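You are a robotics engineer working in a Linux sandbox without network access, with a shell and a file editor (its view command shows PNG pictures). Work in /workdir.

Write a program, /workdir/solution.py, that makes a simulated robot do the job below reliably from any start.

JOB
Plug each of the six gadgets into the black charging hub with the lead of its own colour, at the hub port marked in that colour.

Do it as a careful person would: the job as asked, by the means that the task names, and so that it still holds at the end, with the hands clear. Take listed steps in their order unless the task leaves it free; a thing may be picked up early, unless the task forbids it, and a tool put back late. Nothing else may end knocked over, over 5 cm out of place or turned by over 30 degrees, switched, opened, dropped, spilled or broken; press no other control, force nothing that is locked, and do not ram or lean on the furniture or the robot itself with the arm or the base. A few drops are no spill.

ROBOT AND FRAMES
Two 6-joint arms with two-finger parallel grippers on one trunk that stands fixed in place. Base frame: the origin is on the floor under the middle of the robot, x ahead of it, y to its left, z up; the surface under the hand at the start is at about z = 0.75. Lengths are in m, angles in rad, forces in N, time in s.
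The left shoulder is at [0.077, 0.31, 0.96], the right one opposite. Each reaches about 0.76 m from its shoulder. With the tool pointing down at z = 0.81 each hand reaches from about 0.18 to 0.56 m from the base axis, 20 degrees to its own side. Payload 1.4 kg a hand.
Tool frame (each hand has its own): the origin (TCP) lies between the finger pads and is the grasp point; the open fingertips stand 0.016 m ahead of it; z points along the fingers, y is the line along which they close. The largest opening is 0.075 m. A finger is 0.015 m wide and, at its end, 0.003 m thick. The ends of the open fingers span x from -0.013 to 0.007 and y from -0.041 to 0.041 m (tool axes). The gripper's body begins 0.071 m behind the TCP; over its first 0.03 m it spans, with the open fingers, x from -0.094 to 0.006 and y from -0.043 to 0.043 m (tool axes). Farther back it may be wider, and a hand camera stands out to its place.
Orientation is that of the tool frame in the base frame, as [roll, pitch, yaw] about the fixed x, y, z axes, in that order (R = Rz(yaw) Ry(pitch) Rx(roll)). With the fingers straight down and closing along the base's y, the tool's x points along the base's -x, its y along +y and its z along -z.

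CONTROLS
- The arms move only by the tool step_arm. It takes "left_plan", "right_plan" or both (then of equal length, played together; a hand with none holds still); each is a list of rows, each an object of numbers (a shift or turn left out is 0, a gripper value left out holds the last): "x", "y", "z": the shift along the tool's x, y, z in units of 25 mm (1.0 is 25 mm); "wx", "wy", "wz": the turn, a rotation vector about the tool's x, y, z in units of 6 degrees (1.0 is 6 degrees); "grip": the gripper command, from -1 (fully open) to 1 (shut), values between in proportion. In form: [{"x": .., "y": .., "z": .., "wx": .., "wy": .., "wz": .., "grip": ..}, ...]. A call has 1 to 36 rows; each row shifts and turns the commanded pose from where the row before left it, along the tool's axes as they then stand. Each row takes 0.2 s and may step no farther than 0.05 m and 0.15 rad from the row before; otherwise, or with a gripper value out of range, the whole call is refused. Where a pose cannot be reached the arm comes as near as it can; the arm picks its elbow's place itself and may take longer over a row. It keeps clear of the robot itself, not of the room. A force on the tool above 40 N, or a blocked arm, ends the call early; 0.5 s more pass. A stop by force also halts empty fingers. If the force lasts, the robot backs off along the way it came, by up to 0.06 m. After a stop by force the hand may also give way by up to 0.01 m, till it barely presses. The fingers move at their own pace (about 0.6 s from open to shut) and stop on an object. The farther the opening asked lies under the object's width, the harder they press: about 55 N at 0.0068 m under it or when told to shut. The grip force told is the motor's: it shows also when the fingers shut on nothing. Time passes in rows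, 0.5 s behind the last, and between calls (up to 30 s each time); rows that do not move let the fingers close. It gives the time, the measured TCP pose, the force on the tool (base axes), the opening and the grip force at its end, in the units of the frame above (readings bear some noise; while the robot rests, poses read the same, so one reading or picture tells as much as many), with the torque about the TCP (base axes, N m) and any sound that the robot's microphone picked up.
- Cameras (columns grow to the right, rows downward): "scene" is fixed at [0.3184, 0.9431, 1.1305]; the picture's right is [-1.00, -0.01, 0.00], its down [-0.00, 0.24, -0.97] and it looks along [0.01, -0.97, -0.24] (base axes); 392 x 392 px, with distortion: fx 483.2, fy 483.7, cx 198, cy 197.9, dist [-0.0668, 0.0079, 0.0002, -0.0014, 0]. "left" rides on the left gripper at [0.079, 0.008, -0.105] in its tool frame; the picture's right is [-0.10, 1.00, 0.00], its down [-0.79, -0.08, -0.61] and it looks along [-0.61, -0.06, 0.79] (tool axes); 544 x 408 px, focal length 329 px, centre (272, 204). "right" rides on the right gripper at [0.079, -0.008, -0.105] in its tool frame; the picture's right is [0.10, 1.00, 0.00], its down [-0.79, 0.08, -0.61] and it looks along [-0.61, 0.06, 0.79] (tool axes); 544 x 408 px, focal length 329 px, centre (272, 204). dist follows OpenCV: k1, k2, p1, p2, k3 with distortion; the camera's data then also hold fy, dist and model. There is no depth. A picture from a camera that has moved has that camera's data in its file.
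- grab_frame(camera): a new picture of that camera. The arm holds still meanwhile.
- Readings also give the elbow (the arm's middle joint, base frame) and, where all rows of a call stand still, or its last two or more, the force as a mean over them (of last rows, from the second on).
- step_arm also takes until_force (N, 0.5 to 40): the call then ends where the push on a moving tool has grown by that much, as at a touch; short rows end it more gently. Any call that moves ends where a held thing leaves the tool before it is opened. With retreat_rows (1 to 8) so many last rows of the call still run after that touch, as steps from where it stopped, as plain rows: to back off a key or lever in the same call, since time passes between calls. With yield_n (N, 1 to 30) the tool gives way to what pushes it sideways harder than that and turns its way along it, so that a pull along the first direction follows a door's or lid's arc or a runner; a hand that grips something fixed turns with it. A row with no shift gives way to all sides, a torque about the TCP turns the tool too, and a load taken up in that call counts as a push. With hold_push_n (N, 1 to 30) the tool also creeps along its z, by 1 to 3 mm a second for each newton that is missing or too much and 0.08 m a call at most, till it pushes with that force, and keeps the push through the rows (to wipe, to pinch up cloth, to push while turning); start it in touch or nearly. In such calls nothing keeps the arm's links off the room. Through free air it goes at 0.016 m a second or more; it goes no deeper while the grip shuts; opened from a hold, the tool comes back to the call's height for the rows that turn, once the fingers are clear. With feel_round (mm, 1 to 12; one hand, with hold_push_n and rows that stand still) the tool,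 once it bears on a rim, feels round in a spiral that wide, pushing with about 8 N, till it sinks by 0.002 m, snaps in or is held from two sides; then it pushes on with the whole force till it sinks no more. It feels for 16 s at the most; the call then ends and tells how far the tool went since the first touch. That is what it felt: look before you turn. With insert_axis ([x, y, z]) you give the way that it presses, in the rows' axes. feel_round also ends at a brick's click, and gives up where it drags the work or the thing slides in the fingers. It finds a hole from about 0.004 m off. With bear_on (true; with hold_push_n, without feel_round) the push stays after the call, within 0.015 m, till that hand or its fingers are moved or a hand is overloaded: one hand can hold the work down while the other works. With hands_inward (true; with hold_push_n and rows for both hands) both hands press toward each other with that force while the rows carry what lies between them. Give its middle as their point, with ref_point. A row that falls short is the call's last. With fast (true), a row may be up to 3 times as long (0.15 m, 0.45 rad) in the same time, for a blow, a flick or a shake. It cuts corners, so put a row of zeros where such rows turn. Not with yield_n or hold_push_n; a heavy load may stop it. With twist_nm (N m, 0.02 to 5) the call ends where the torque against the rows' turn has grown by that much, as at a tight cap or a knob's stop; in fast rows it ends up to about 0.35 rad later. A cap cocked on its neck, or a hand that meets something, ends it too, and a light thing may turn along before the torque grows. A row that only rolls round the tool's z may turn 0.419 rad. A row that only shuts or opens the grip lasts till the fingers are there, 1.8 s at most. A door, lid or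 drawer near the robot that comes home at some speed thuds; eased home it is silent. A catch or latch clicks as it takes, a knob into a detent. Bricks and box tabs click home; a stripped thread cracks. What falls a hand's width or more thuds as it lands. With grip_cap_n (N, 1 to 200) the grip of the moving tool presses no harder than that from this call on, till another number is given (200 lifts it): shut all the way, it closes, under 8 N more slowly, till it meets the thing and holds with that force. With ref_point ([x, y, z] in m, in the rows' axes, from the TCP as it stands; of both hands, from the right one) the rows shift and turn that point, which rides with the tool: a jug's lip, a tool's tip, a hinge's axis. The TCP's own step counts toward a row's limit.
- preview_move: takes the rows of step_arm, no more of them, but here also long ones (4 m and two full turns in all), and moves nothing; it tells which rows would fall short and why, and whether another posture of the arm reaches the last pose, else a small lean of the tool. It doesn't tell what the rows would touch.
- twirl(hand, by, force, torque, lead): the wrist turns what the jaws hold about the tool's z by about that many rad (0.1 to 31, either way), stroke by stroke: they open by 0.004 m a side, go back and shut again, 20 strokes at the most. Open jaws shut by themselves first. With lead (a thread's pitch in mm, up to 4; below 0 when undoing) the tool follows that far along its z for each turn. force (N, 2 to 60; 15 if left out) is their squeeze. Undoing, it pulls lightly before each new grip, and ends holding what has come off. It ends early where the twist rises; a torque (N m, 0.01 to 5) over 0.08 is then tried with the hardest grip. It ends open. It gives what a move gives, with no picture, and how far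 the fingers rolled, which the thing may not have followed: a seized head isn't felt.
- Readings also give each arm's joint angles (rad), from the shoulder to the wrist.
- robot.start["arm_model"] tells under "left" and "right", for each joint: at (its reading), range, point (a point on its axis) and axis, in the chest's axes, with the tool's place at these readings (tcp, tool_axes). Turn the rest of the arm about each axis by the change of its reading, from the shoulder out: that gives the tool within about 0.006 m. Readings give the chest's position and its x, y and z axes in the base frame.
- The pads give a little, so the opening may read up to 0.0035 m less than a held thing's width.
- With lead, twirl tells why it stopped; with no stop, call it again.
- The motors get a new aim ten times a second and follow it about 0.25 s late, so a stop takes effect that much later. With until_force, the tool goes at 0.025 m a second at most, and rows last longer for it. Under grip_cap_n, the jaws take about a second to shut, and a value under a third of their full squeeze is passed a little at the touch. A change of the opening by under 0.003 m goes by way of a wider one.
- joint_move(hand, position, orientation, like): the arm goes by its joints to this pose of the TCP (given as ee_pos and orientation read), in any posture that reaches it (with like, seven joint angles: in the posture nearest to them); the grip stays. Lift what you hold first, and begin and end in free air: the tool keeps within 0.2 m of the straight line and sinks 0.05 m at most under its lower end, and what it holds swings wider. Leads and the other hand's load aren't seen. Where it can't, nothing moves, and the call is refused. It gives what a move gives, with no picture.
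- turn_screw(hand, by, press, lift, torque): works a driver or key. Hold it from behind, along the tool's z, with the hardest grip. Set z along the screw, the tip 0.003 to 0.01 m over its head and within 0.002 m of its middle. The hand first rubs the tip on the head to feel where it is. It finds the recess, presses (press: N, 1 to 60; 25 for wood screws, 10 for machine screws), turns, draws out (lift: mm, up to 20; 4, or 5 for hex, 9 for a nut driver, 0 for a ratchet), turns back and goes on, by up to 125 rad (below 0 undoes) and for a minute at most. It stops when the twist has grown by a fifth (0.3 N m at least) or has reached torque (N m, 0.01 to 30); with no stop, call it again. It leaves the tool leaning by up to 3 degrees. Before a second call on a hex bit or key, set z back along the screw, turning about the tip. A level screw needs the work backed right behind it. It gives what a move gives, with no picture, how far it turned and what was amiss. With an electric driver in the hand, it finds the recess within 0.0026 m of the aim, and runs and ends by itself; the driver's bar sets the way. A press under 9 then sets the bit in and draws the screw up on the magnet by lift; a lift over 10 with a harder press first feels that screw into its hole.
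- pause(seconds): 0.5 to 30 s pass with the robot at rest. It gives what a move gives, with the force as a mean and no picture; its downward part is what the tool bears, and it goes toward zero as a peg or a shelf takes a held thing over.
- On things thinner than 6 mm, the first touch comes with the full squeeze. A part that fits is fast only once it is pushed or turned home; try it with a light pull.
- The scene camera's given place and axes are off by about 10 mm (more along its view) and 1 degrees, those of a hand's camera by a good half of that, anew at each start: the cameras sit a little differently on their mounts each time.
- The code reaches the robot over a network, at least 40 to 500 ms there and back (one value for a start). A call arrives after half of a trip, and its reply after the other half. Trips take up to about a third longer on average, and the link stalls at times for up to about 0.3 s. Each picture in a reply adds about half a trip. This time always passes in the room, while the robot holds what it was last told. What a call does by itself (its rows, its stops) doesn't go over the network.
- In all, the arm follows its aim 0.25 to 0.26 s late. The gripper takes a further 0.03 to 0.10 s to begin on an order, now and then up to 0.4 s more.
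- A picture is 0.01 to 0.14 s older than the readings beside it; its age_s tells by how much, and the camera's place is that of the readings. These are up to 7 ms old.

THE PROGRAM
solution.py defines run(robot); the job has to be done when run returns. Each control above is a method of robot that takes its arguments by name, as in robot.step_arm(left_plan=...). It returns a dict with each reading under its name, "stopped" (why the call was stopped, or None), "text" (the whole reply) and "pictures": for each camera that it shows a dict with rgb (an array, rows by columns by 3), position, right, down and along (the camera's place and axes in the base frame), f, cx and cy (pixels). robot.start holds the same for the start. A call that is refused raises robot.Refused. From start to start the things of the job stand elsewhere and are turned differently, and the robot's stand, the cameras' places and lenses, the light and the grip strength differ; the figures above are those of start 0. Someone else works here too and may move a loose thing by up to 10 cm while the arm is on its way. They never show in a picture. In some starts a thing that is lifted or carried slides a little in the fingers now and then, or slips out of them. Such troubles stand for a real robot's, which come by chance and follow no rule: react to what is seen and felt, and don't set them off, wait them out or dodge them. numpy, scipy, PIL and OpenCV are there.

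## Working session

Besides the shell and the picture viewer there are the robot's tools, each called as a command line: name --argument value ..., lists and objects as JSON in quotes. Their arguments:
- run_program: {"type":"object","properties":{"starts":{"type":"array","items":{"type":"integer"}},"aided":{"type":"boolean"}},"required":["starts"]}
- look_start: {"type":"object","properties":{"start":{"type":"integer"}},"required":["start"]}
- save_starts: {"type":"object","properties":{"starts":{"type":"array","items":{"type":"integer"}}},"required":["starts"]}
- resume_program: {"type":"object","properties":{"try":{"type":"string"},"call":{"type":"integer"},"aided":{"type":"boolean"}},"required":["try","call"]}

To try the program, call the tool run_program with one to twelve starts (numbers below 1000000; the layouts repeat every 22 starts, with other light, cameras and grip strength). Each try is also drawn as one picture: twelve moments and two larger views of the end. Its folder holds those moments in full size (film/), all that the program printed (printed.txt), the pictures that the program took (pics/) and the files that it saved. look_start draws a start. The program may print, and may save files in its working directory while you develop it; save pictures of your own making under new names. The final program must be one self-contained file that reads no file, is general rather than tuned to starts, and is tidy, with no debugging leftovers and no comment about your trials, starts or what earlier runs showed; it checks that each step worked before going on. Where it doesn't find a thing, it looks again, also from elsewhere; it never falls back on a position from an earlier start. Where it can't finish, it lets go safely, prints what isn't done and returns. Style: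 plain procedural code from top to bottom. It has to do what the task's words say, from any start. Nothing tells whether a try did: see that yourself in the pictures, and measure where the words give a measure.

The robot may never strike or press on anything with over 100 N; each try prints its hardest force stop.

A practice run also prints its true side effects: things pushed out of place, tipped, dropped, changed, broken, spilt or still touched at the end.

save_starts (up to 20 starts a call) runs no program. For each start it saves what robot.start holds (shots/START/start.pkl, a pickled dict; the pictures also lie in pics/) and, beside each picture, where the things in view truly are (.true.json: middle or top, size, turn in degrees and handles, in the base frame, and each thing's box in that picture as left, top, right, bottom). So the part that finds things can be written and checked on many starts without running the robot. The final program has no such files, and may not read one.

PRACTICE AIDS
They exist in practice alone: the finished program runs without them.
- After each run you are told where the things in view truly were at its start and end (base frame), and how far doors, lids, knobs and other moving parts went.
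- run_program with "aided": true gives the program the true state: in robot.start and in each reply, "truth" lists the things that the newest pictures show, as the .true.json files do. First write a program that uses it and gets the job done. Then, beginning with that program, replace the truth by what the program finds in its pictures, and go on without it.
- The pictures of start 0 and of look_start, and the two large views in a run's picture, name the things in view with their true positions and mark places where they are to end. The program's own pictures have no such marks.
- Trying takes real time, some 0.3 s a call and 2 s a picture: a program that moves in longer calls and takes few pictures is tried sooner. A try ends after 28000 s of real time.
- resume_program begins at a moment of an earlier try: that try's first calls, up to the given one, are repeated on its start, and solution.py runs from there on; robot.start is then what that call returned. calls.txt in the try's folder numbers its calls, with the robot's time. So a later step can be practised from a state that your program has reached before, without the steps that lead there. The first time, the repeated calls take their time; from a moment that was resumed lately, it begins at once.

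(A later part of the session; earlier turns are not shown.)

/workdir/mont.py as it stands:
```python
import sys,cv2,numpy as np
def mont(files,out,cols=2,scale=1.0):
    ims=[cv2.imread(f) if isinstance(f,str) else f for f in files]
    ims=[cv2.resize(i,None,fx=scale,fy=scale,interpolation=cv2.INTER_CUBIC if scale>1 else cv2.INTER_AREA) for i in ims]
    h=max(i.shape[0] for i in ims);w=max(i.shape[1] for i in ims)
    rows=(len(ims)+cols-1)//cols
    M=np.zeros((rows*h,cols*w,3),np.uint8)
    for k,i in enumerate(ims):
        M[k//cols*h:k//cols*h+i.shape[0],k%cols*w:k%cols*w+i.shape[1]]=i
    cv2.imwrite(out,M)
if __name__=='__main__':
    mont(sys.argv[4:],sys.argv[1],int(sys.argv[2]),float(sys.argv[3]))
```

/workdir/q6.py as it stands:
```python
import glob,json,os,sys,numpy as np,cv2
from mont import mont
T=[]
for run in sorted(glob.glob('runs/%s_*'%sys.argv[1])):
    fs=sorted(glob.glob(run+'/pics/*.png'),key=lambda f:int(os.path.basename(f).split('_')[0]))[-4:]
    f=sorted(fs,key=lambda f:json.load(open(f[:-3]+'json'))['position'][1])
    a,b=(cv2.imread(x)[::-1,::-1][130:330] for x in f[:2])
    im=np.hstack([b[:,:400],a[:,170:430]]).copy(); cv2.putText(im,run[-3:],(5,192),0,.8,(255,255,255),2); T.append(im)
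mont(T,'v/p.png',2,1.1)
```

View /workdir/v/p.png

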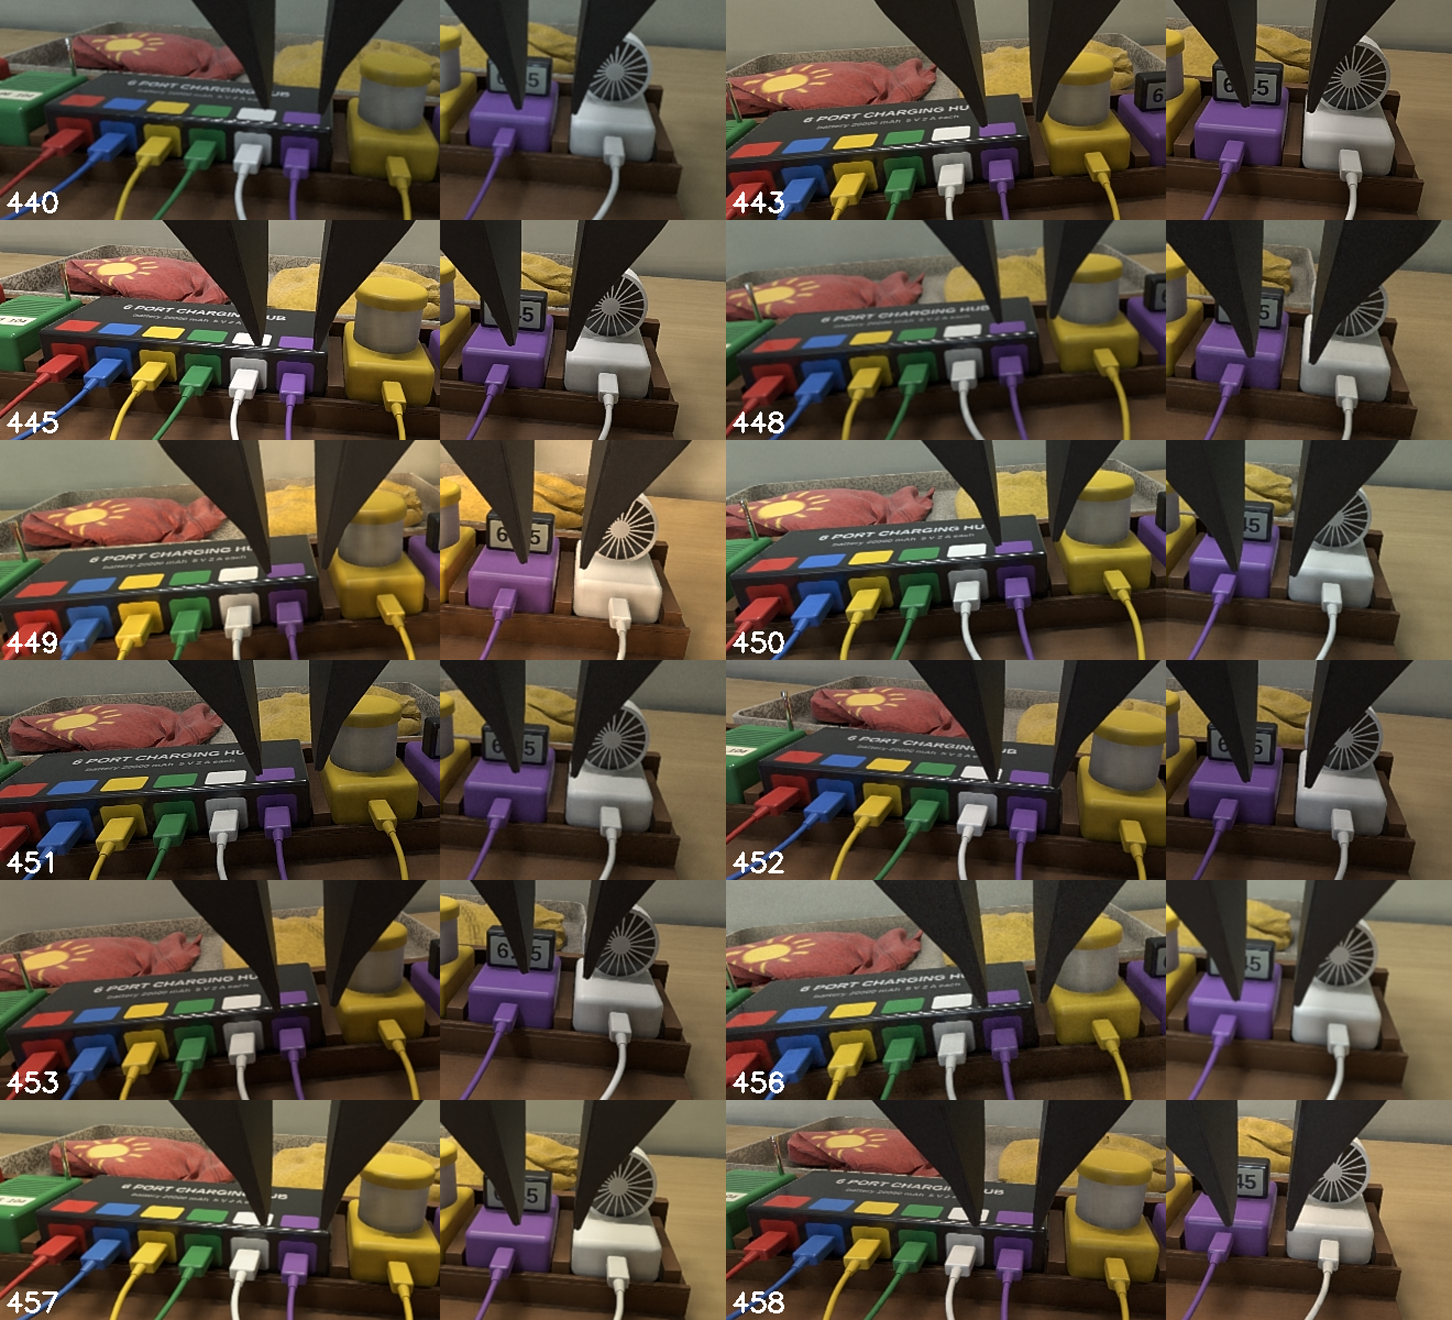

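run_program --starts '[463,464,466,468,469,476,477,481,482,483]' --aided false

```text
start 463: the program ran to its end; ended at 860 s after 522 calls; force stops 0; side effects: none; picture: runs/028_start463/film.png
truly, at the start (base frame, m): blue lead middle [0.306, -0.114, 0.766]; blue usb plug middle [0.421, -0.136, 0.768], turned -89.0 degrees; blue small plug middle [0.42, -0.086, 0.768], turned -89.0 degrees; red lead middle [0.312, -0.334, 0.766]; red usb plug middle [0.427, -0.356, 0.768], turned -89.0 degrees; red small plug middle [0.424, -0.306, 0.768], turned -89.0 degrees; green lead middle [0.298, 0.216, 0.766]; green usb plug middle [0.413, 0.194, 0.768], turned -89.0 degrees; green small plug middle [0.412, 0.244, 0.768], turned -89.0 degrees; yellow lead middle [0.304, -0.004, 0.766]; yellow usb plug middle [0.417, 0.024, 0.768], turned -89.0 degrees; yellow small plug middle [0.417, -0.026, 0.768], turned -89.0 degrees; purple lead middle [0.301, 0.106, 0.766]; purple usb plug middle [0.415, 0.134, 0.768], turned -89.0 degrees; purple small plug middle [0.416, 0.084, 0.768], turned -89.0 degrees; white lead middle [0.309, -0.224, 0.766]
truly, at the end (base frame, m): blue lead middle [0.372, 0.118, 0.786]; blue usb plug middle [0.469, -0.005, 0.8], turned -88.0 degrees; blue small plug middle [0.462, 0.245, 0.801], turned -89.0 degrees; red lead middle [0.358, 0.097, 0.781]; red usb plug middle [0.468, 0.028, 0.801], turned -89.0 degrees; red small plug middle [0.463, 0.17, 0.801], turned -89.0 degrees; green lead middle [0.362, 0.011, 0.782]; green usb plug middle [0.471, -0.071, 0.801], turned -89.0 degrees; green small plug middle [0.465, 0.096, 0.801], turned -89.0 degrees; yellow lead middle [0.365, -0.125, 0.782]; yellow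 usb plug middle [0.47, -0.038, 0.801], turned -88.0 degrees; yellow small plug middle [0.473, -0.204, 0.801], turned -89.0 degrees; purple lead middle [0.365, -0.21, 0.782]; purple usb plug middle [0.472, -0.137, 0.801], turned -88.0 degrees; purple small plug middle [0.475, -0.28, 0.801], turned -89.0 degrees; white lead middle [0.381, -0.231, 0.782]

start 464: the program ran to its end; ended at 816 s after 530 calls; force stops 0; side effects: none; picture: runs/028_start464/film.png
truly, at the start (base frame, m): blue lead middle [0.303, -0.125, 0.766]; blue usb plug middle [0.418, -0.146, 0.768], turned -88.0 degrees; blue small plug middle [0.417, -0.096, 0.768], turned -88.0 degrees; red lead middle [0.311, -0.345, 0.766]; red usb plug middle [0.426, -0.366, 0.768], turned -88.0 degrees; red small plug middle [0.423, -0.316, 0.768], turned -88.0 degrees; green lead middle [0.292, 0.205, 0.766]; green usb plug middle [0.407, 0.184, 0.768], turned -88.0 degrees; green small plug middle [0.406, 0.234, 0.768], turned -88.0 degrees; yellow lead middle [0.299, -0.015, 0.766]; yellow usb plug middle [0.413, 0.014, 0.768], turned -88.0 degrees; yellow small plug middle [0.413, -0.036, 0.768], turned -88.0 degrees; purple lead middle [0.296, 0.095, 0.766]; purple usb plug middle [0.409, 0.124, 0.768], turned -88.0 degrees; purple small plug middle [0.411, 0.074, 0.768], turned -88.0 degrees; white lead middle [0.307, -0.235, 0.766]
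truly, at the end (base frame, m): blue lead middle [0.366, 0.107, 0.786]; blue usb plug middle [0.465, -0.015, 0.8], turned -88.0 degrees; blue small plug middle [0.456, 0.235, 0.801], turned -89.0 degrees; red lead middle [0.353, 0.087, 0.781]; red usb plug middle [0.464, 0.018, 0.801], turned -88.0 degrees; red small plug middle [0.457, 0.161, 0.801], turned -88.0 degrees; green lead middle [0.357, -0.001, 0.782]; green usb plug middle [0.467, -0.081, 0.801], turned -88.0 degrees; green small plug middle [0.46, 0.086, 0.801], turned -88.0 degrees; yellow lead middle [0.362, -0.136, 0.783]; yellow usb plug middle [0.466, -0.048, 0.801], turned -88.0 degrees; yellow small plug middle [0.47, -0.215, 0.801], turned -88.0 degrees; purple lead middle [0.362, -0.223, 0.782]; purple usb plug middle [0.468, -0.147, 0.801], turned -86.0 degrees; purple small plug middle [0.474, -0.288, 0.801], turned -88.0 degrees; white lead middle [0.378, -0.243, 0.782]

start 466: the program ran to its end; ended at 862 s after 523 calls; force stops 0; side effects: none; picture: runs/028_start466/film.png
truly, at the start (base frame, m): blue lead middle [0.339, -0.019, 0.766]; blue usb plug middle [0.453, -0.041, 0.768], turned -89.0 degrees; blue small plug middle [0.453, 0.009, 0.768], turned -89.0 degrees; red lead middle [0.344, -0.239, 0.766]; red usb plug middle [0.459, -0.261, 0.768], turned -89.0 degrees; red small plug middle [0.456, -0.211, 0.768], turned -89.0 degrees; green lead middle [0.331, 0.311, 0.766]; green usb plug middle [0.446, 0.289, 0.768], turned -89.0 degrees; green small plug middle [0.445, 0.339, 0.768], turned -89.0 degrees; yellow lead middle [0.336, 0.091, 0.766]; yellow usb plug middle [0.45, 0.119, 0.768], turned -89.0 degrees; yellow small plug middle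 [0.45, 0.069, 0.768], turned -89.0 degrees; purple lead middle [0.333, 0.201, 0.766]; purple usb plug middle [0.447, 0.229, 0.768], turned -89.0 degrees; purple small plug middle [0.449, 0.179, 0.768], turned -89.0 degrees; white lead middle [0.341, -0.129, 0.766]
truly, at the end (base frame, m): blue lead middle [0.404, 0.213, 0.786]; blue usb plug middle [0.501, 0.089, 0.801], turned -88.0 degrees; blue small plug middle [0.495, 0.341, 0.801], turned -89.0 degrees; red lead middle [0.39, 0.192, 0.781]; red usb plug middle [0.5, 0.123, 0.801], turned -89.0 degrees; red small plug middle [0.495, 0.265, 0.801], turned -89.0 degrees; green lead middle [0.394, 0.105, 0.782]; green small plug middle [0.499, 0.19, 0.801], turned -89.0 degrees; yellow lead middle [0.397, -0.03, 0.783]; yellow small plug middle [0.505, -0.11, 0.801], turned -89.0 degrees; purple lead middle [0.397, -0.116, 0.782]; purple small plug middle [0.507, -0.185, 0.801], turned -89.0 degrees; white lead middle [0.413, -0.137, 0.782]; white small plug middle [0.508, -0.259, 0.801], turned -89.0 degrees; blue battery pack middle [0.547, 0.342, 0.799], turned -89.0 degrees; red speaker middle [0.549, 0.266, 0.807], turned -89.0 degrees

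start 468: the program ran to its end; ended at 1072 s after 555 calls; force stops 0; side effects: none; picture: runs/028_start468/film.png
truly, at the start (base frame, m): blue lead middle [0.31, 0.026, 0.766]; blue usb plug middle [0.424, 0.002, 0.768], turned -90.0 degrees; blue small plug middle [0.424, 0.052, 0.768], turned -90.0 degrees; red lead middle [0.311, -0.194, 0.766]; red usb plug middle [0.425, -0.218, 0.768], turned -90.0 degrees; red small plug middle [0.424, -0.168, 0.768], turned -90.0 degrees; green lead middle [0.307, 0.356, 0.766]; green usb plug middle [0.422, 0.332, 0.768], turned -90.0 degrees; green small plug middle [0.422, 0.382, 0.768], turned -90.0 degrees; yellow lead middle [0.309, 0.136, 0.766]; yellow usb plug middle [0.423, 0.162, 0.768], turned -90.0 degrees; yellow small plug middle [0.422, 0.112, 0.768], turned -90.0 degrees; purple lead middle [0.308, 0.246, 0.766]; purple usb plug middle [0.422, 0.272, 0.768], turned -90.0 degrees; purple small plug middle [0.423, 0.222, 0.768], turned -90.0 degrees; white lead middle [0.31, -0.084, 0.766]
truly, at the end (base frame, m): blue lead middle [0.379, 0.257, 0.786]; blue usb plug middle [0.474, 0.132, 0.8], turned -90.0 degrees; blue small plug middle [0.471, 0.383, 0.801], turned -90.0 degrees; red lead middle [0.365, 0.237, 0.781]; red usb plug middle [0.474, 0.166, 0.801], turned -90.0 degrees; red small plug middle [0.472, 0.307, 0.801], turned -90.0 degrees; green lead middle [0.367, 0.149, 0.782]; green usb plug middle [0.475, 0.067, 0.801], turned -90.0 degrees; green small plug middle [0.472, 0.232, 0.801], turned -89.0 degrees; yellow lead middle [0.368, 0.014, 0.782]; yellow usb plug middle [0.474, 0.099, 0.801], turned -89.0 degrees; yellow small plug middle [0.474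, -0.067, 0.801], turned -90.0 degrees; purple lead middle [0.366, -0.071, 0.782]; purple usb plug middle [0.475, 0.0, 0.801], turned -89.0 degrees; purple small plug middle [0.476, -0.142, 0.801], turned -90.0 degrees; white lead middle [0.382, -0.092, 0.782]

start 469: the program ran to its end; ended at 989 s after 523 calls; force stops 0; side effects: none; picture: runs/028_start469/film.png
truly, at the start (base frame, m): blue lead middle [0.293, -0.116, 0.766]; blue usb plug middle [0.407, -0.141, 0.768], turned -90.0 degrees; blue small plug middle [0.407, -0.091, 0.768], turned -90.0 degrees; red lead middle [0.294, -0.337, 0.766]; red usb plug middle [0.408, -0.361, 0.768], turned -90.0 degrees; red small plug middle [0.407, -0.311, 0.768], turned -90.0 degrees; green lead middle [0.292, 0.214, 0.766]; green usb plug middle [0.406, 0.189, 0.768], turned -90.0 degrees; green small plug middle [0.406, 0.239, 0.768], turned -90.0 degrees; yellow lead middle [0.292, -0.006, 0.766]; yellow usb plug middle [0.407, 0.019, 0.768], turned -90.0 degrees; yellow small plug middle [0.406, -0.031, 0.768], turned -90.0 degrees; purple lead middle [0.292, 0.104, 0.766]; purple usb plug middle [0.406, 0.129, 0.768], turned -90.0 degrees; purple small plug middle [0.407, 0.079, 0.768], turned -90.0 degrees; white lead middle [0.293, -0.226, 0.766]
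truly, at the end (base frame, m): blue lead middle [0.363, 0.114, 0.786]; blue usb plug middle [0.458, -0.011, 0.801], turned -91.0 degrees; blue small plug middle [0.456, 0.239, 0.801], turned -90.0 degrees; red lead middle [0.348, 0.094, 0.781]; red usb plug middle [0.457, 0.022, 0.8], turned -90.0 degrees; red small plug middle [0.455, 0.164, 0.801], turned -90.0 degrees; green lead middle [0.351, 0.006, 0.781]; green usb plug middle [0.458, -0.077, 0.8], turned -90.0 degrees; green small plug middle [0.457, 0.089, 0.801], turned -90.0 degrees; yellow lead middle [0.351, -0.129, 0.782]; yellow usb plug middle [0.458, -0.045, 0.801], turned -89.0 degrees; yellow small plug middle [0.457, -0.21, 0.801], turned -90.0 degrees; purple lead middle [0.349, -0.217, 0.782]; purple usb plug middle [0.457, -0.144, 0.801], turned -87.0 degrees; purple small plug middle [0.458, -0.286, 0.801], turned -90.0 degrees; white lead middle [0.364, -0.238, 0.782]

start 476: the program ran to its end; ended at 809 s after 503 calls; force stops 0; side effects: none; picture: runs/028_start476/film.png
truly, at the start (base frame, m): blue lead middle [0.301, 0.033, 0.766]; blue usb plug middle [0.416, 0.01, 0.768], turned -89.0 degrees; blue small plug middle [0.415, 0.06, 0.768], turned -89.0 degrees; red lead middle [0.306, -0.187, 0.766]; red usb plug middle [0.421, -0.21, 0.768], turned -89.0 degrees; red small plug middle [0.419, -0.16, 0.768], turned -89.0 degrees; green lead middle [0.294, 0.363, 0.766]; green usb plug middle [0.408, 0.34, 0.768], turned -89.0 degrees; green small plug middle [0.407, 0.39, 0.768], turned -89.0 degrees; yellow lead middle [0.298, 0.143, 0.766]; yellow usb plug middle [0.412, 0.17, 0.768], turned -89.0 degrees; yellow small plug middle [0.412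, 0.12, 0.768], turned -89.0 degrees; purple lead middle [0.296, 0.253, 0.766]; purple usb plug middle [0.41, 0.28, 0.768], turned -89.0 degrees; purple small plug middle [0.411, 0.23, 0.768], turned -89.0 degrees; white lead middle [0.304, -0.077, 0.766]
truly, at the end (base frame, m): blue lead middle [0.367, 0.265, 0.785]; blue usb plug middle [0.464, 0.141, 0.8], turned -89.0 degrees; blue small plug middle [0.458, 0.393, 0.801], turned -89.0 degrees; red lead middle [0.352, 0.243, 0.781]; red usb plug middle [0.463, 0.174, 0.8], turned -89.0 degrees; red small plug middle [0.457, 0.316, 0.801], turned -88.0 degrees; green lead middle [0.356, 0.157, 0.781]; green usb plug middle [0.465, 0.076, 0.8], turned -90.0 degrees; green small plug middle [0.46, 0.241, 0.801], turned -89.0 degrees; yellow lead middle [0.36, 0.021, 0.782]; yellow usb plug middle [0.465, 0.108, 0.801], turned -88.0 degrees; yellow small plug middle [0.467, -0.058, 0.801], turned -89.0 degrees; purple lead middle [0.359, -0.065, 0.782]; purple usb plug middle [0.467, 0.009, 0.801], turned -88.0 degrees; purple small plug middle [0.469, -0.134, 0.801], turned -89.0 degrees; white lead middle [0.375, -0.084, 0.782]

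start 477: the program ran to its end; ended at 997 s after 533 calls; force stops 0; side effects: none; picture: runs/028_start477/film.png
truly, at the start (base frame, m): blue lead middle [0.366, -0.108, 0.766]; blue usb plug middle [0.479, -0.138, 0.768], turned -93.0 degrees; blue small plug middle [0.481, -0.088, 0.768], turned -93.0 degrees; red lead middle [0.356, -0.328, 0.766]; red usb plug middle [0.469, -0.358, 0.768], turned -93.0 degrees; red small plug middle [0.47, -0.308, 0.768], turned -93.0 degrees; green lead middle [0.38, 0.222, 0.766]; green usb plug middle [0.493, 0.192, 0.768], turned -93.0 degrees; green small plug middle [0.496, 0.242, 0.768], turned -93.0 degrees; yellow lead middle [0.37, 0.002, 0.766]; yellow usb plug middle [0.486, 0.022, 0.768], turned -93.0 degrees; yellow small plug middle [0.482, -0.028, 0.768], turned -93.0 degrees; purple lead middle [0.375, 0.112, 0.766]; purple usb plug middle [0.491, 0.132, 0.768], turned -93.0 degrees; purple small plug middle [0.489, 0.082, 0.768], turned -93.0 degrees; white lead middle [0.36, -0.218, 0.766]
truly, at the end (base frame, m): blue lead middle [0.446, 0.119, 0.785]; blue usb plug middle [0.534, -0.011, 0.8], turned -93.0 degrees; blue small plug middle [0.546, 0.24, 0.801], turned -93.0 degrees; red lead middle [0.431, 0.099, 0.781]; red usb plug middle [0.536, 0.022, 0.801], turned -93.0 degrees; red small plug middle [0.542, 0.165, 0.801], turned -93.0 degrees; green lead middle [0.43, 0.012, 0.781]; green usb plug middle [0.532, -0.077, 0.8], turned -93.0 degrees; green small plug middle [0.54, 0.091, 0.801], turned -93.0 degrees; yellow lead middle [0.423, -0.124, 0.782]; yellow usb plug middle [0.533, -0.044, 0.801], turned -91.0 degrees; yellow small plug middle [0.525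, -0.21, 0.801], turned -93.0 degrees; purple lead middle [0.417, -0.208, 0.782]; purple usb plug middle [0.529, -0.143, 0.801], turned -92.0 degrees; purple small plug middle [0.523, -0.285, 0.801], turned -93.0 degrees; white lead middle [0.432, -0.23, 0.782]

start 481: the program ran to its end; ended at 783 s after 509 calls; force stops 0; side effects: none; picture: runs/028_start481/film.png
truly, at the start (base frame, m): blue lead middle [0.356, -0.013, 0.766]; blue usb plug middle [0.47, -0.039, 0.768], turned -90.0 degrees; blue small plug middle [0.47, 0.011, 0.768], turned -90.0 degrees; red lead middle [0.354, -0.233, 0.766]; red usb plug middle [0.468, -0.259, 0.768], turned -90.0 degrees; red small plug middle [0.467, -0.209, 0.768], turned -90.0 degrees; green lead middle [0.358, 0.317, 0.766]; green usb plug middle [0.472, 0.291, 0.768], turned -90.0 degrees; green small plug middle [0.473, 0.341, 0.768], turned -90.0 degrees; yellow lead middle [0.356, 0.097, 0.766]; yellow usb plug middle [0.471, 0.121, 0.768], turned -90.0 degrees; yellow small plug middle [0.469, 0.071, 0.768], turned -90.0 degrees; purple lead middle [0.357, 0.207, 0.766]; purple usb plug middle [0.472, 0.231, 0.768], turned -90.0 degrees; purple small plug middle [0.472, 0.181, 0.768], turned -90.0 degrees; white lead middle [0.355, -0.123, 0.766]
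truly, at the end (base frame, m): blue lead middle [0.428, 0.216, 0.786]; blue usb plug middle [0.522, 0.09, 0.8], turned -91.0 degrees; blue small plug middle [0.523, 0.34, 0.801], turned -91.0 degrees; red lead middle [0.413, 0.198, 0.781]; red usb plug middle [0.521, 0.124, 0.801], turned -91.0 degrees; red small plug middle [0.522, 0.266, 0.801], turned -92.0 degrees; green lead middle [0.416, 0.109, 0.782]; green usb plug middle [0.521, 0.024, 0.801], turned -91.0 degrees; green small plug middle [0.523, 0.191, 0.801], turned -90.0 degrees; yellow lead middle [0.414, -0.026, 0.782]; yellow usb plug middle [0.522, 0.057, 0.801], turned -90.0 degrees; yellow small plug middle [0.519, -0.109, 0.801], turned -91.0 degrees; purple lead middle [0.411, -0.111, 0.782]; purple usb plug middle [0.521, -0.042, 0.801], turned -89.0 degrees; purple small plug middle [0.52, -0.184, 0.801], turned -91.0 degrees; white lead middle [0.427, -0.133, 0.782]

start 482: the program ran to its end; ended at 911 s after 536 calls; force stops 0; side effects: none; picture: runs/028_start482/film.png
truly, at the start (base frame, m): blue lead middle [0.312, -0.076, 0.766]; blue usb plug middle [0.427, -0.095, 0.768], turned -87.0 degrees; blue small plug middle [0.425, -0.045, 0.768], turned -87.0 degrees; red lead middle [0.324, -0.296, 0.766]; red usb plug middle [0.44, -0.315, 0.768], turned -87.0 degrees; red small plug middle [0.435, -0.265, 0.768], turned -87.0 degrees; green lead middle [0.293, 0.253, 0.766]; green usb plug middle [0.409, 0.234, 0.768], turned -87.0 degrees; green small plug middle [0.406, 0.284, 0.768], turned -87.0 degrees; yellow lead middle [0.305, 0.033, 0.766]; yellow usb plug middle [0.418, 0.065, 0.768], turned -87.0 degrees; yellow small plug middle [0.42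, 0.015, 0.768], turned -87.0 degrees; purple lead middle [0.299, 0.143, 0.766]; purple usb plug middle [0.412, 0.175, 0.768], turned -87.0 degrees; purple small plug middle [0.415, 0.125, 0.768], turned -87.0 degrees; white lead middle [0.318, -0.186, 0.766]
truly, at the end (base frame, m): blue lead middle [0.37, 0.157, 0.786]; blue usb plug middle [0.471, 0.038, 0.801], turned -87.0 degrees; blue small plug middle [0.457, 0.287, 0.801], turned -87.0 degrees; red lead middle [0.357, 0.136, 0.781]; red usb plug middle [0.469, 0.07, 0.801], turned -87.0 degrees; red small plug middle [0.46, 0.212, 0.801], turned -87.0 degrees; green lead middle [0.363, 0.05, 0.782]; green usb plug middle [0.474, -0.028, 0.801], turned -88.0 degrees; green small plug middle [0.465, 0.138, 0.801], turned -87.0 degrees; yellow lead middle [0.371, -0.086, 0.783]; yellow usb plug middle [0.473, 0.004, 0.801], turned -86.0 degrees; yellow small plug middle [0.481, -0.162, 0.801], turned -87.0 degrees; purple lead middle [0.373, -0.171, 0.782]; purple usb plug middle [0.478, -0.095, 0.801], turned -85.0 degrees; purple small plug middle [0.486, -0.237, 0.801], turned -87.0 degrees; white lead middle [0.39, -0.191, 0.782]

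start 483: the program ran to its end; ended at 846 s after 543 calls; force stops 0; side effects: none; picture: runs/028_start483/film.png
truly, at the start (base frame, m): blue lead middle [0.358, -0.126, 0.766]; blue usb plug middle [0.473, -0.147, 0.768], turned -88.0 degrees; blue small plug middle [0.471, -0.097, 0.768], turned -88.0 degrees; red lead middle [0.364, -0.346, 0.766]; red usb plug middle [0.48, -0.367, 0.768], turned -88.0 degrees; red small plug middle [0.477, -0.317, 0.768], turned -88.0 degrees; green lead middle [0.348, 0.204, 0.766]; green usb plug middle [0.463, 0.183, 0.768], turned -88.0 degrees; green small plug middle [0.461, 0.233, 0.768], turned -88.0 degrees; yellow lead middle [0.354, -0.016, 0.766]; yellow usb plug middle [0.468, 0.013, 0.768], turned -88.0 degrees; yellow small plug middle [0.468, -0.037, 0.768], turned -88.0 degrees; purple lead middle [0.351, 0.094, 0.766]; purple usb plug middle [0.464, 0.123, 0.768], turned -88.0 degrees; purple small plug middle [0.466, 0.073, 0.768], turned -88.0 degrees; white lead middle [0.361, -0.236, 0.766]
truly, at the end (base frame, m): blue lead middle [0.422, 0.107, 0.785]; blue usb plug middle [0.52, -0.017, 0.8], turned -89.0 degrees; blue small plug middle [0.512, 0.236, 0.801], turned -89.0 degrees; red lead middle [0.408, 0.085, 0.781]; red usb plug middle [0.519, 0.016, 0.801], turned -88.0 degrees; red small plug middle [0.513, 0.159, 0.801], turned -88.0 degrees; green lead middle [0.412, -0.002, 0.781]; green usb plug middle [0.522, -0.082, 0.8], turned -89.0 degrees; green small plug middle [0.516, 0.085, 0.801], turned -88.0 degrees; yellow lead middle [0.417, -0.137, 0.782]; yellow usb plug middle [0.521, -0.05, 0.801], turned -88.0 degrees; yellow small plug middle [0.525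, -0.215, 0.801], turned -88.0 degrees; purple lead middle [0.417, -0.224, 0.782]; purple usb plug middle [0.524, -0.149, 0.801], turned -88.0 degrees; purple small plug middle [0.527, -0.291, 0.801], turned -89.0 degrees; white lead middle [0.432, -0.246, 0.782]
```

```bash
cd /workdir && python3 q6.py 028; cmp solution.py final.py && cmp solution.py runs/028_start483/solution.py && cmp solution.py runs/027_start440/solution.py && echo "same file"; cat runs/02[78]_*/printed.txt | wc -c; grep -n "open(\|pickle\|truth\|imwrite\|LOG\|trial" solution.py; grep -n "^import\|^from" solution.py
```

```text
same file
0
8:import functools
9:import itertools
10:import math
12:import cv2
13:import numpy as np
14:from numpy.linalg import inv, norm
15:from scipy import ndimage
16:from scipy.spatial.transform import Rotation
```

View /workdir/v/p.png

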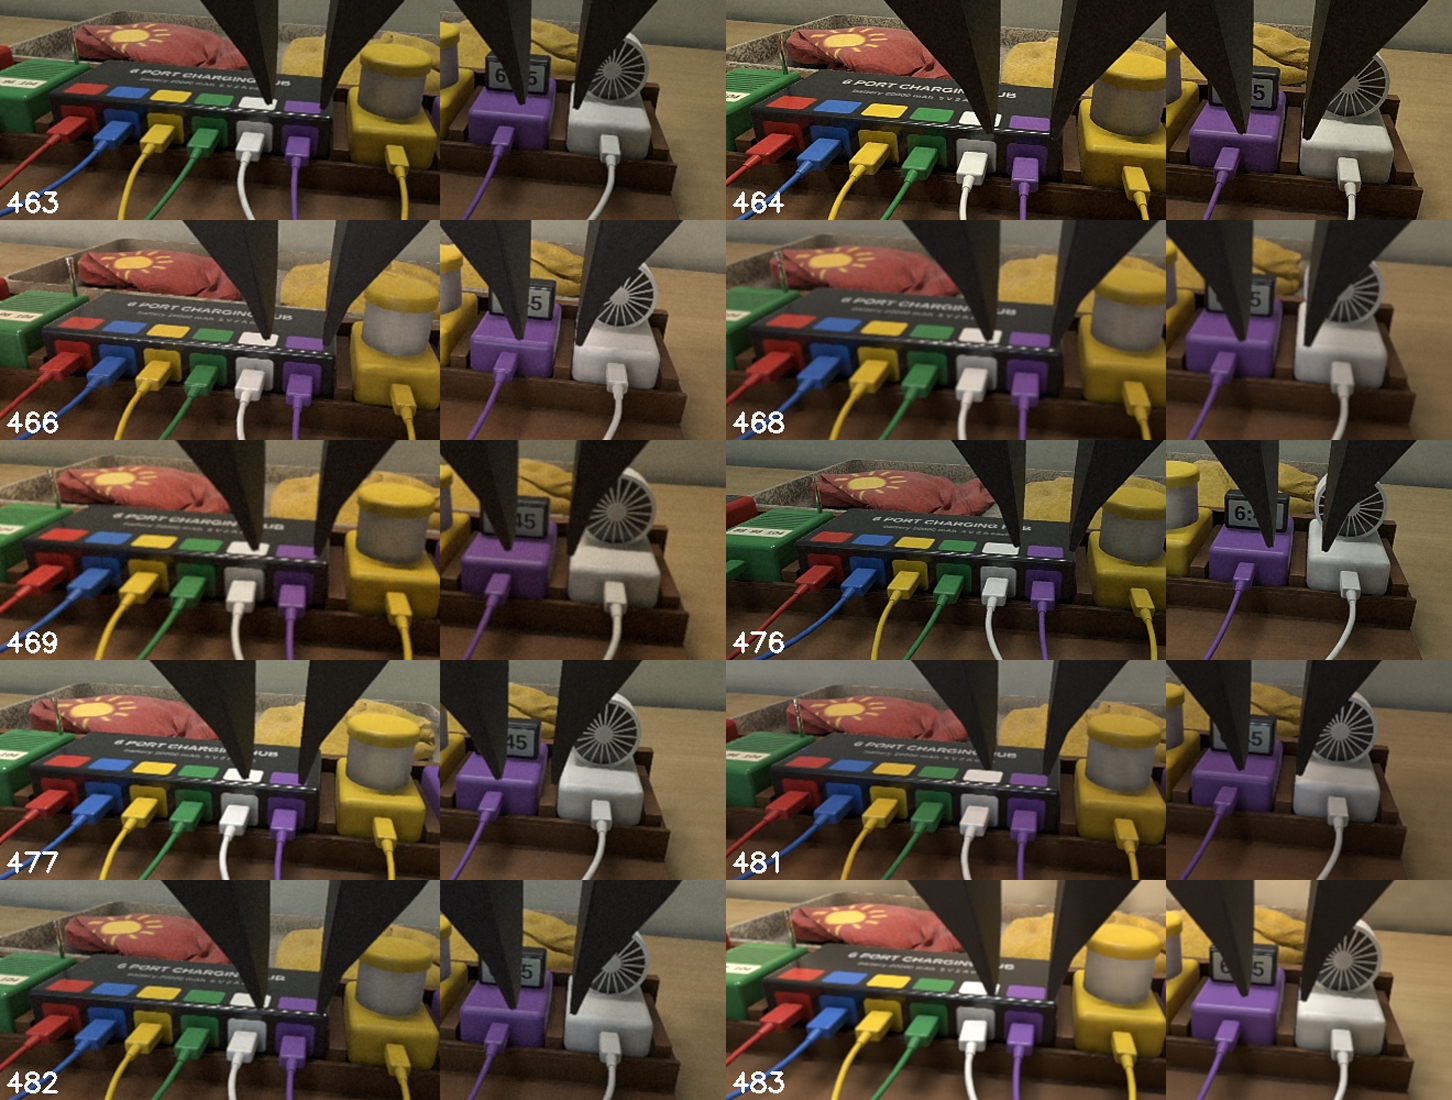

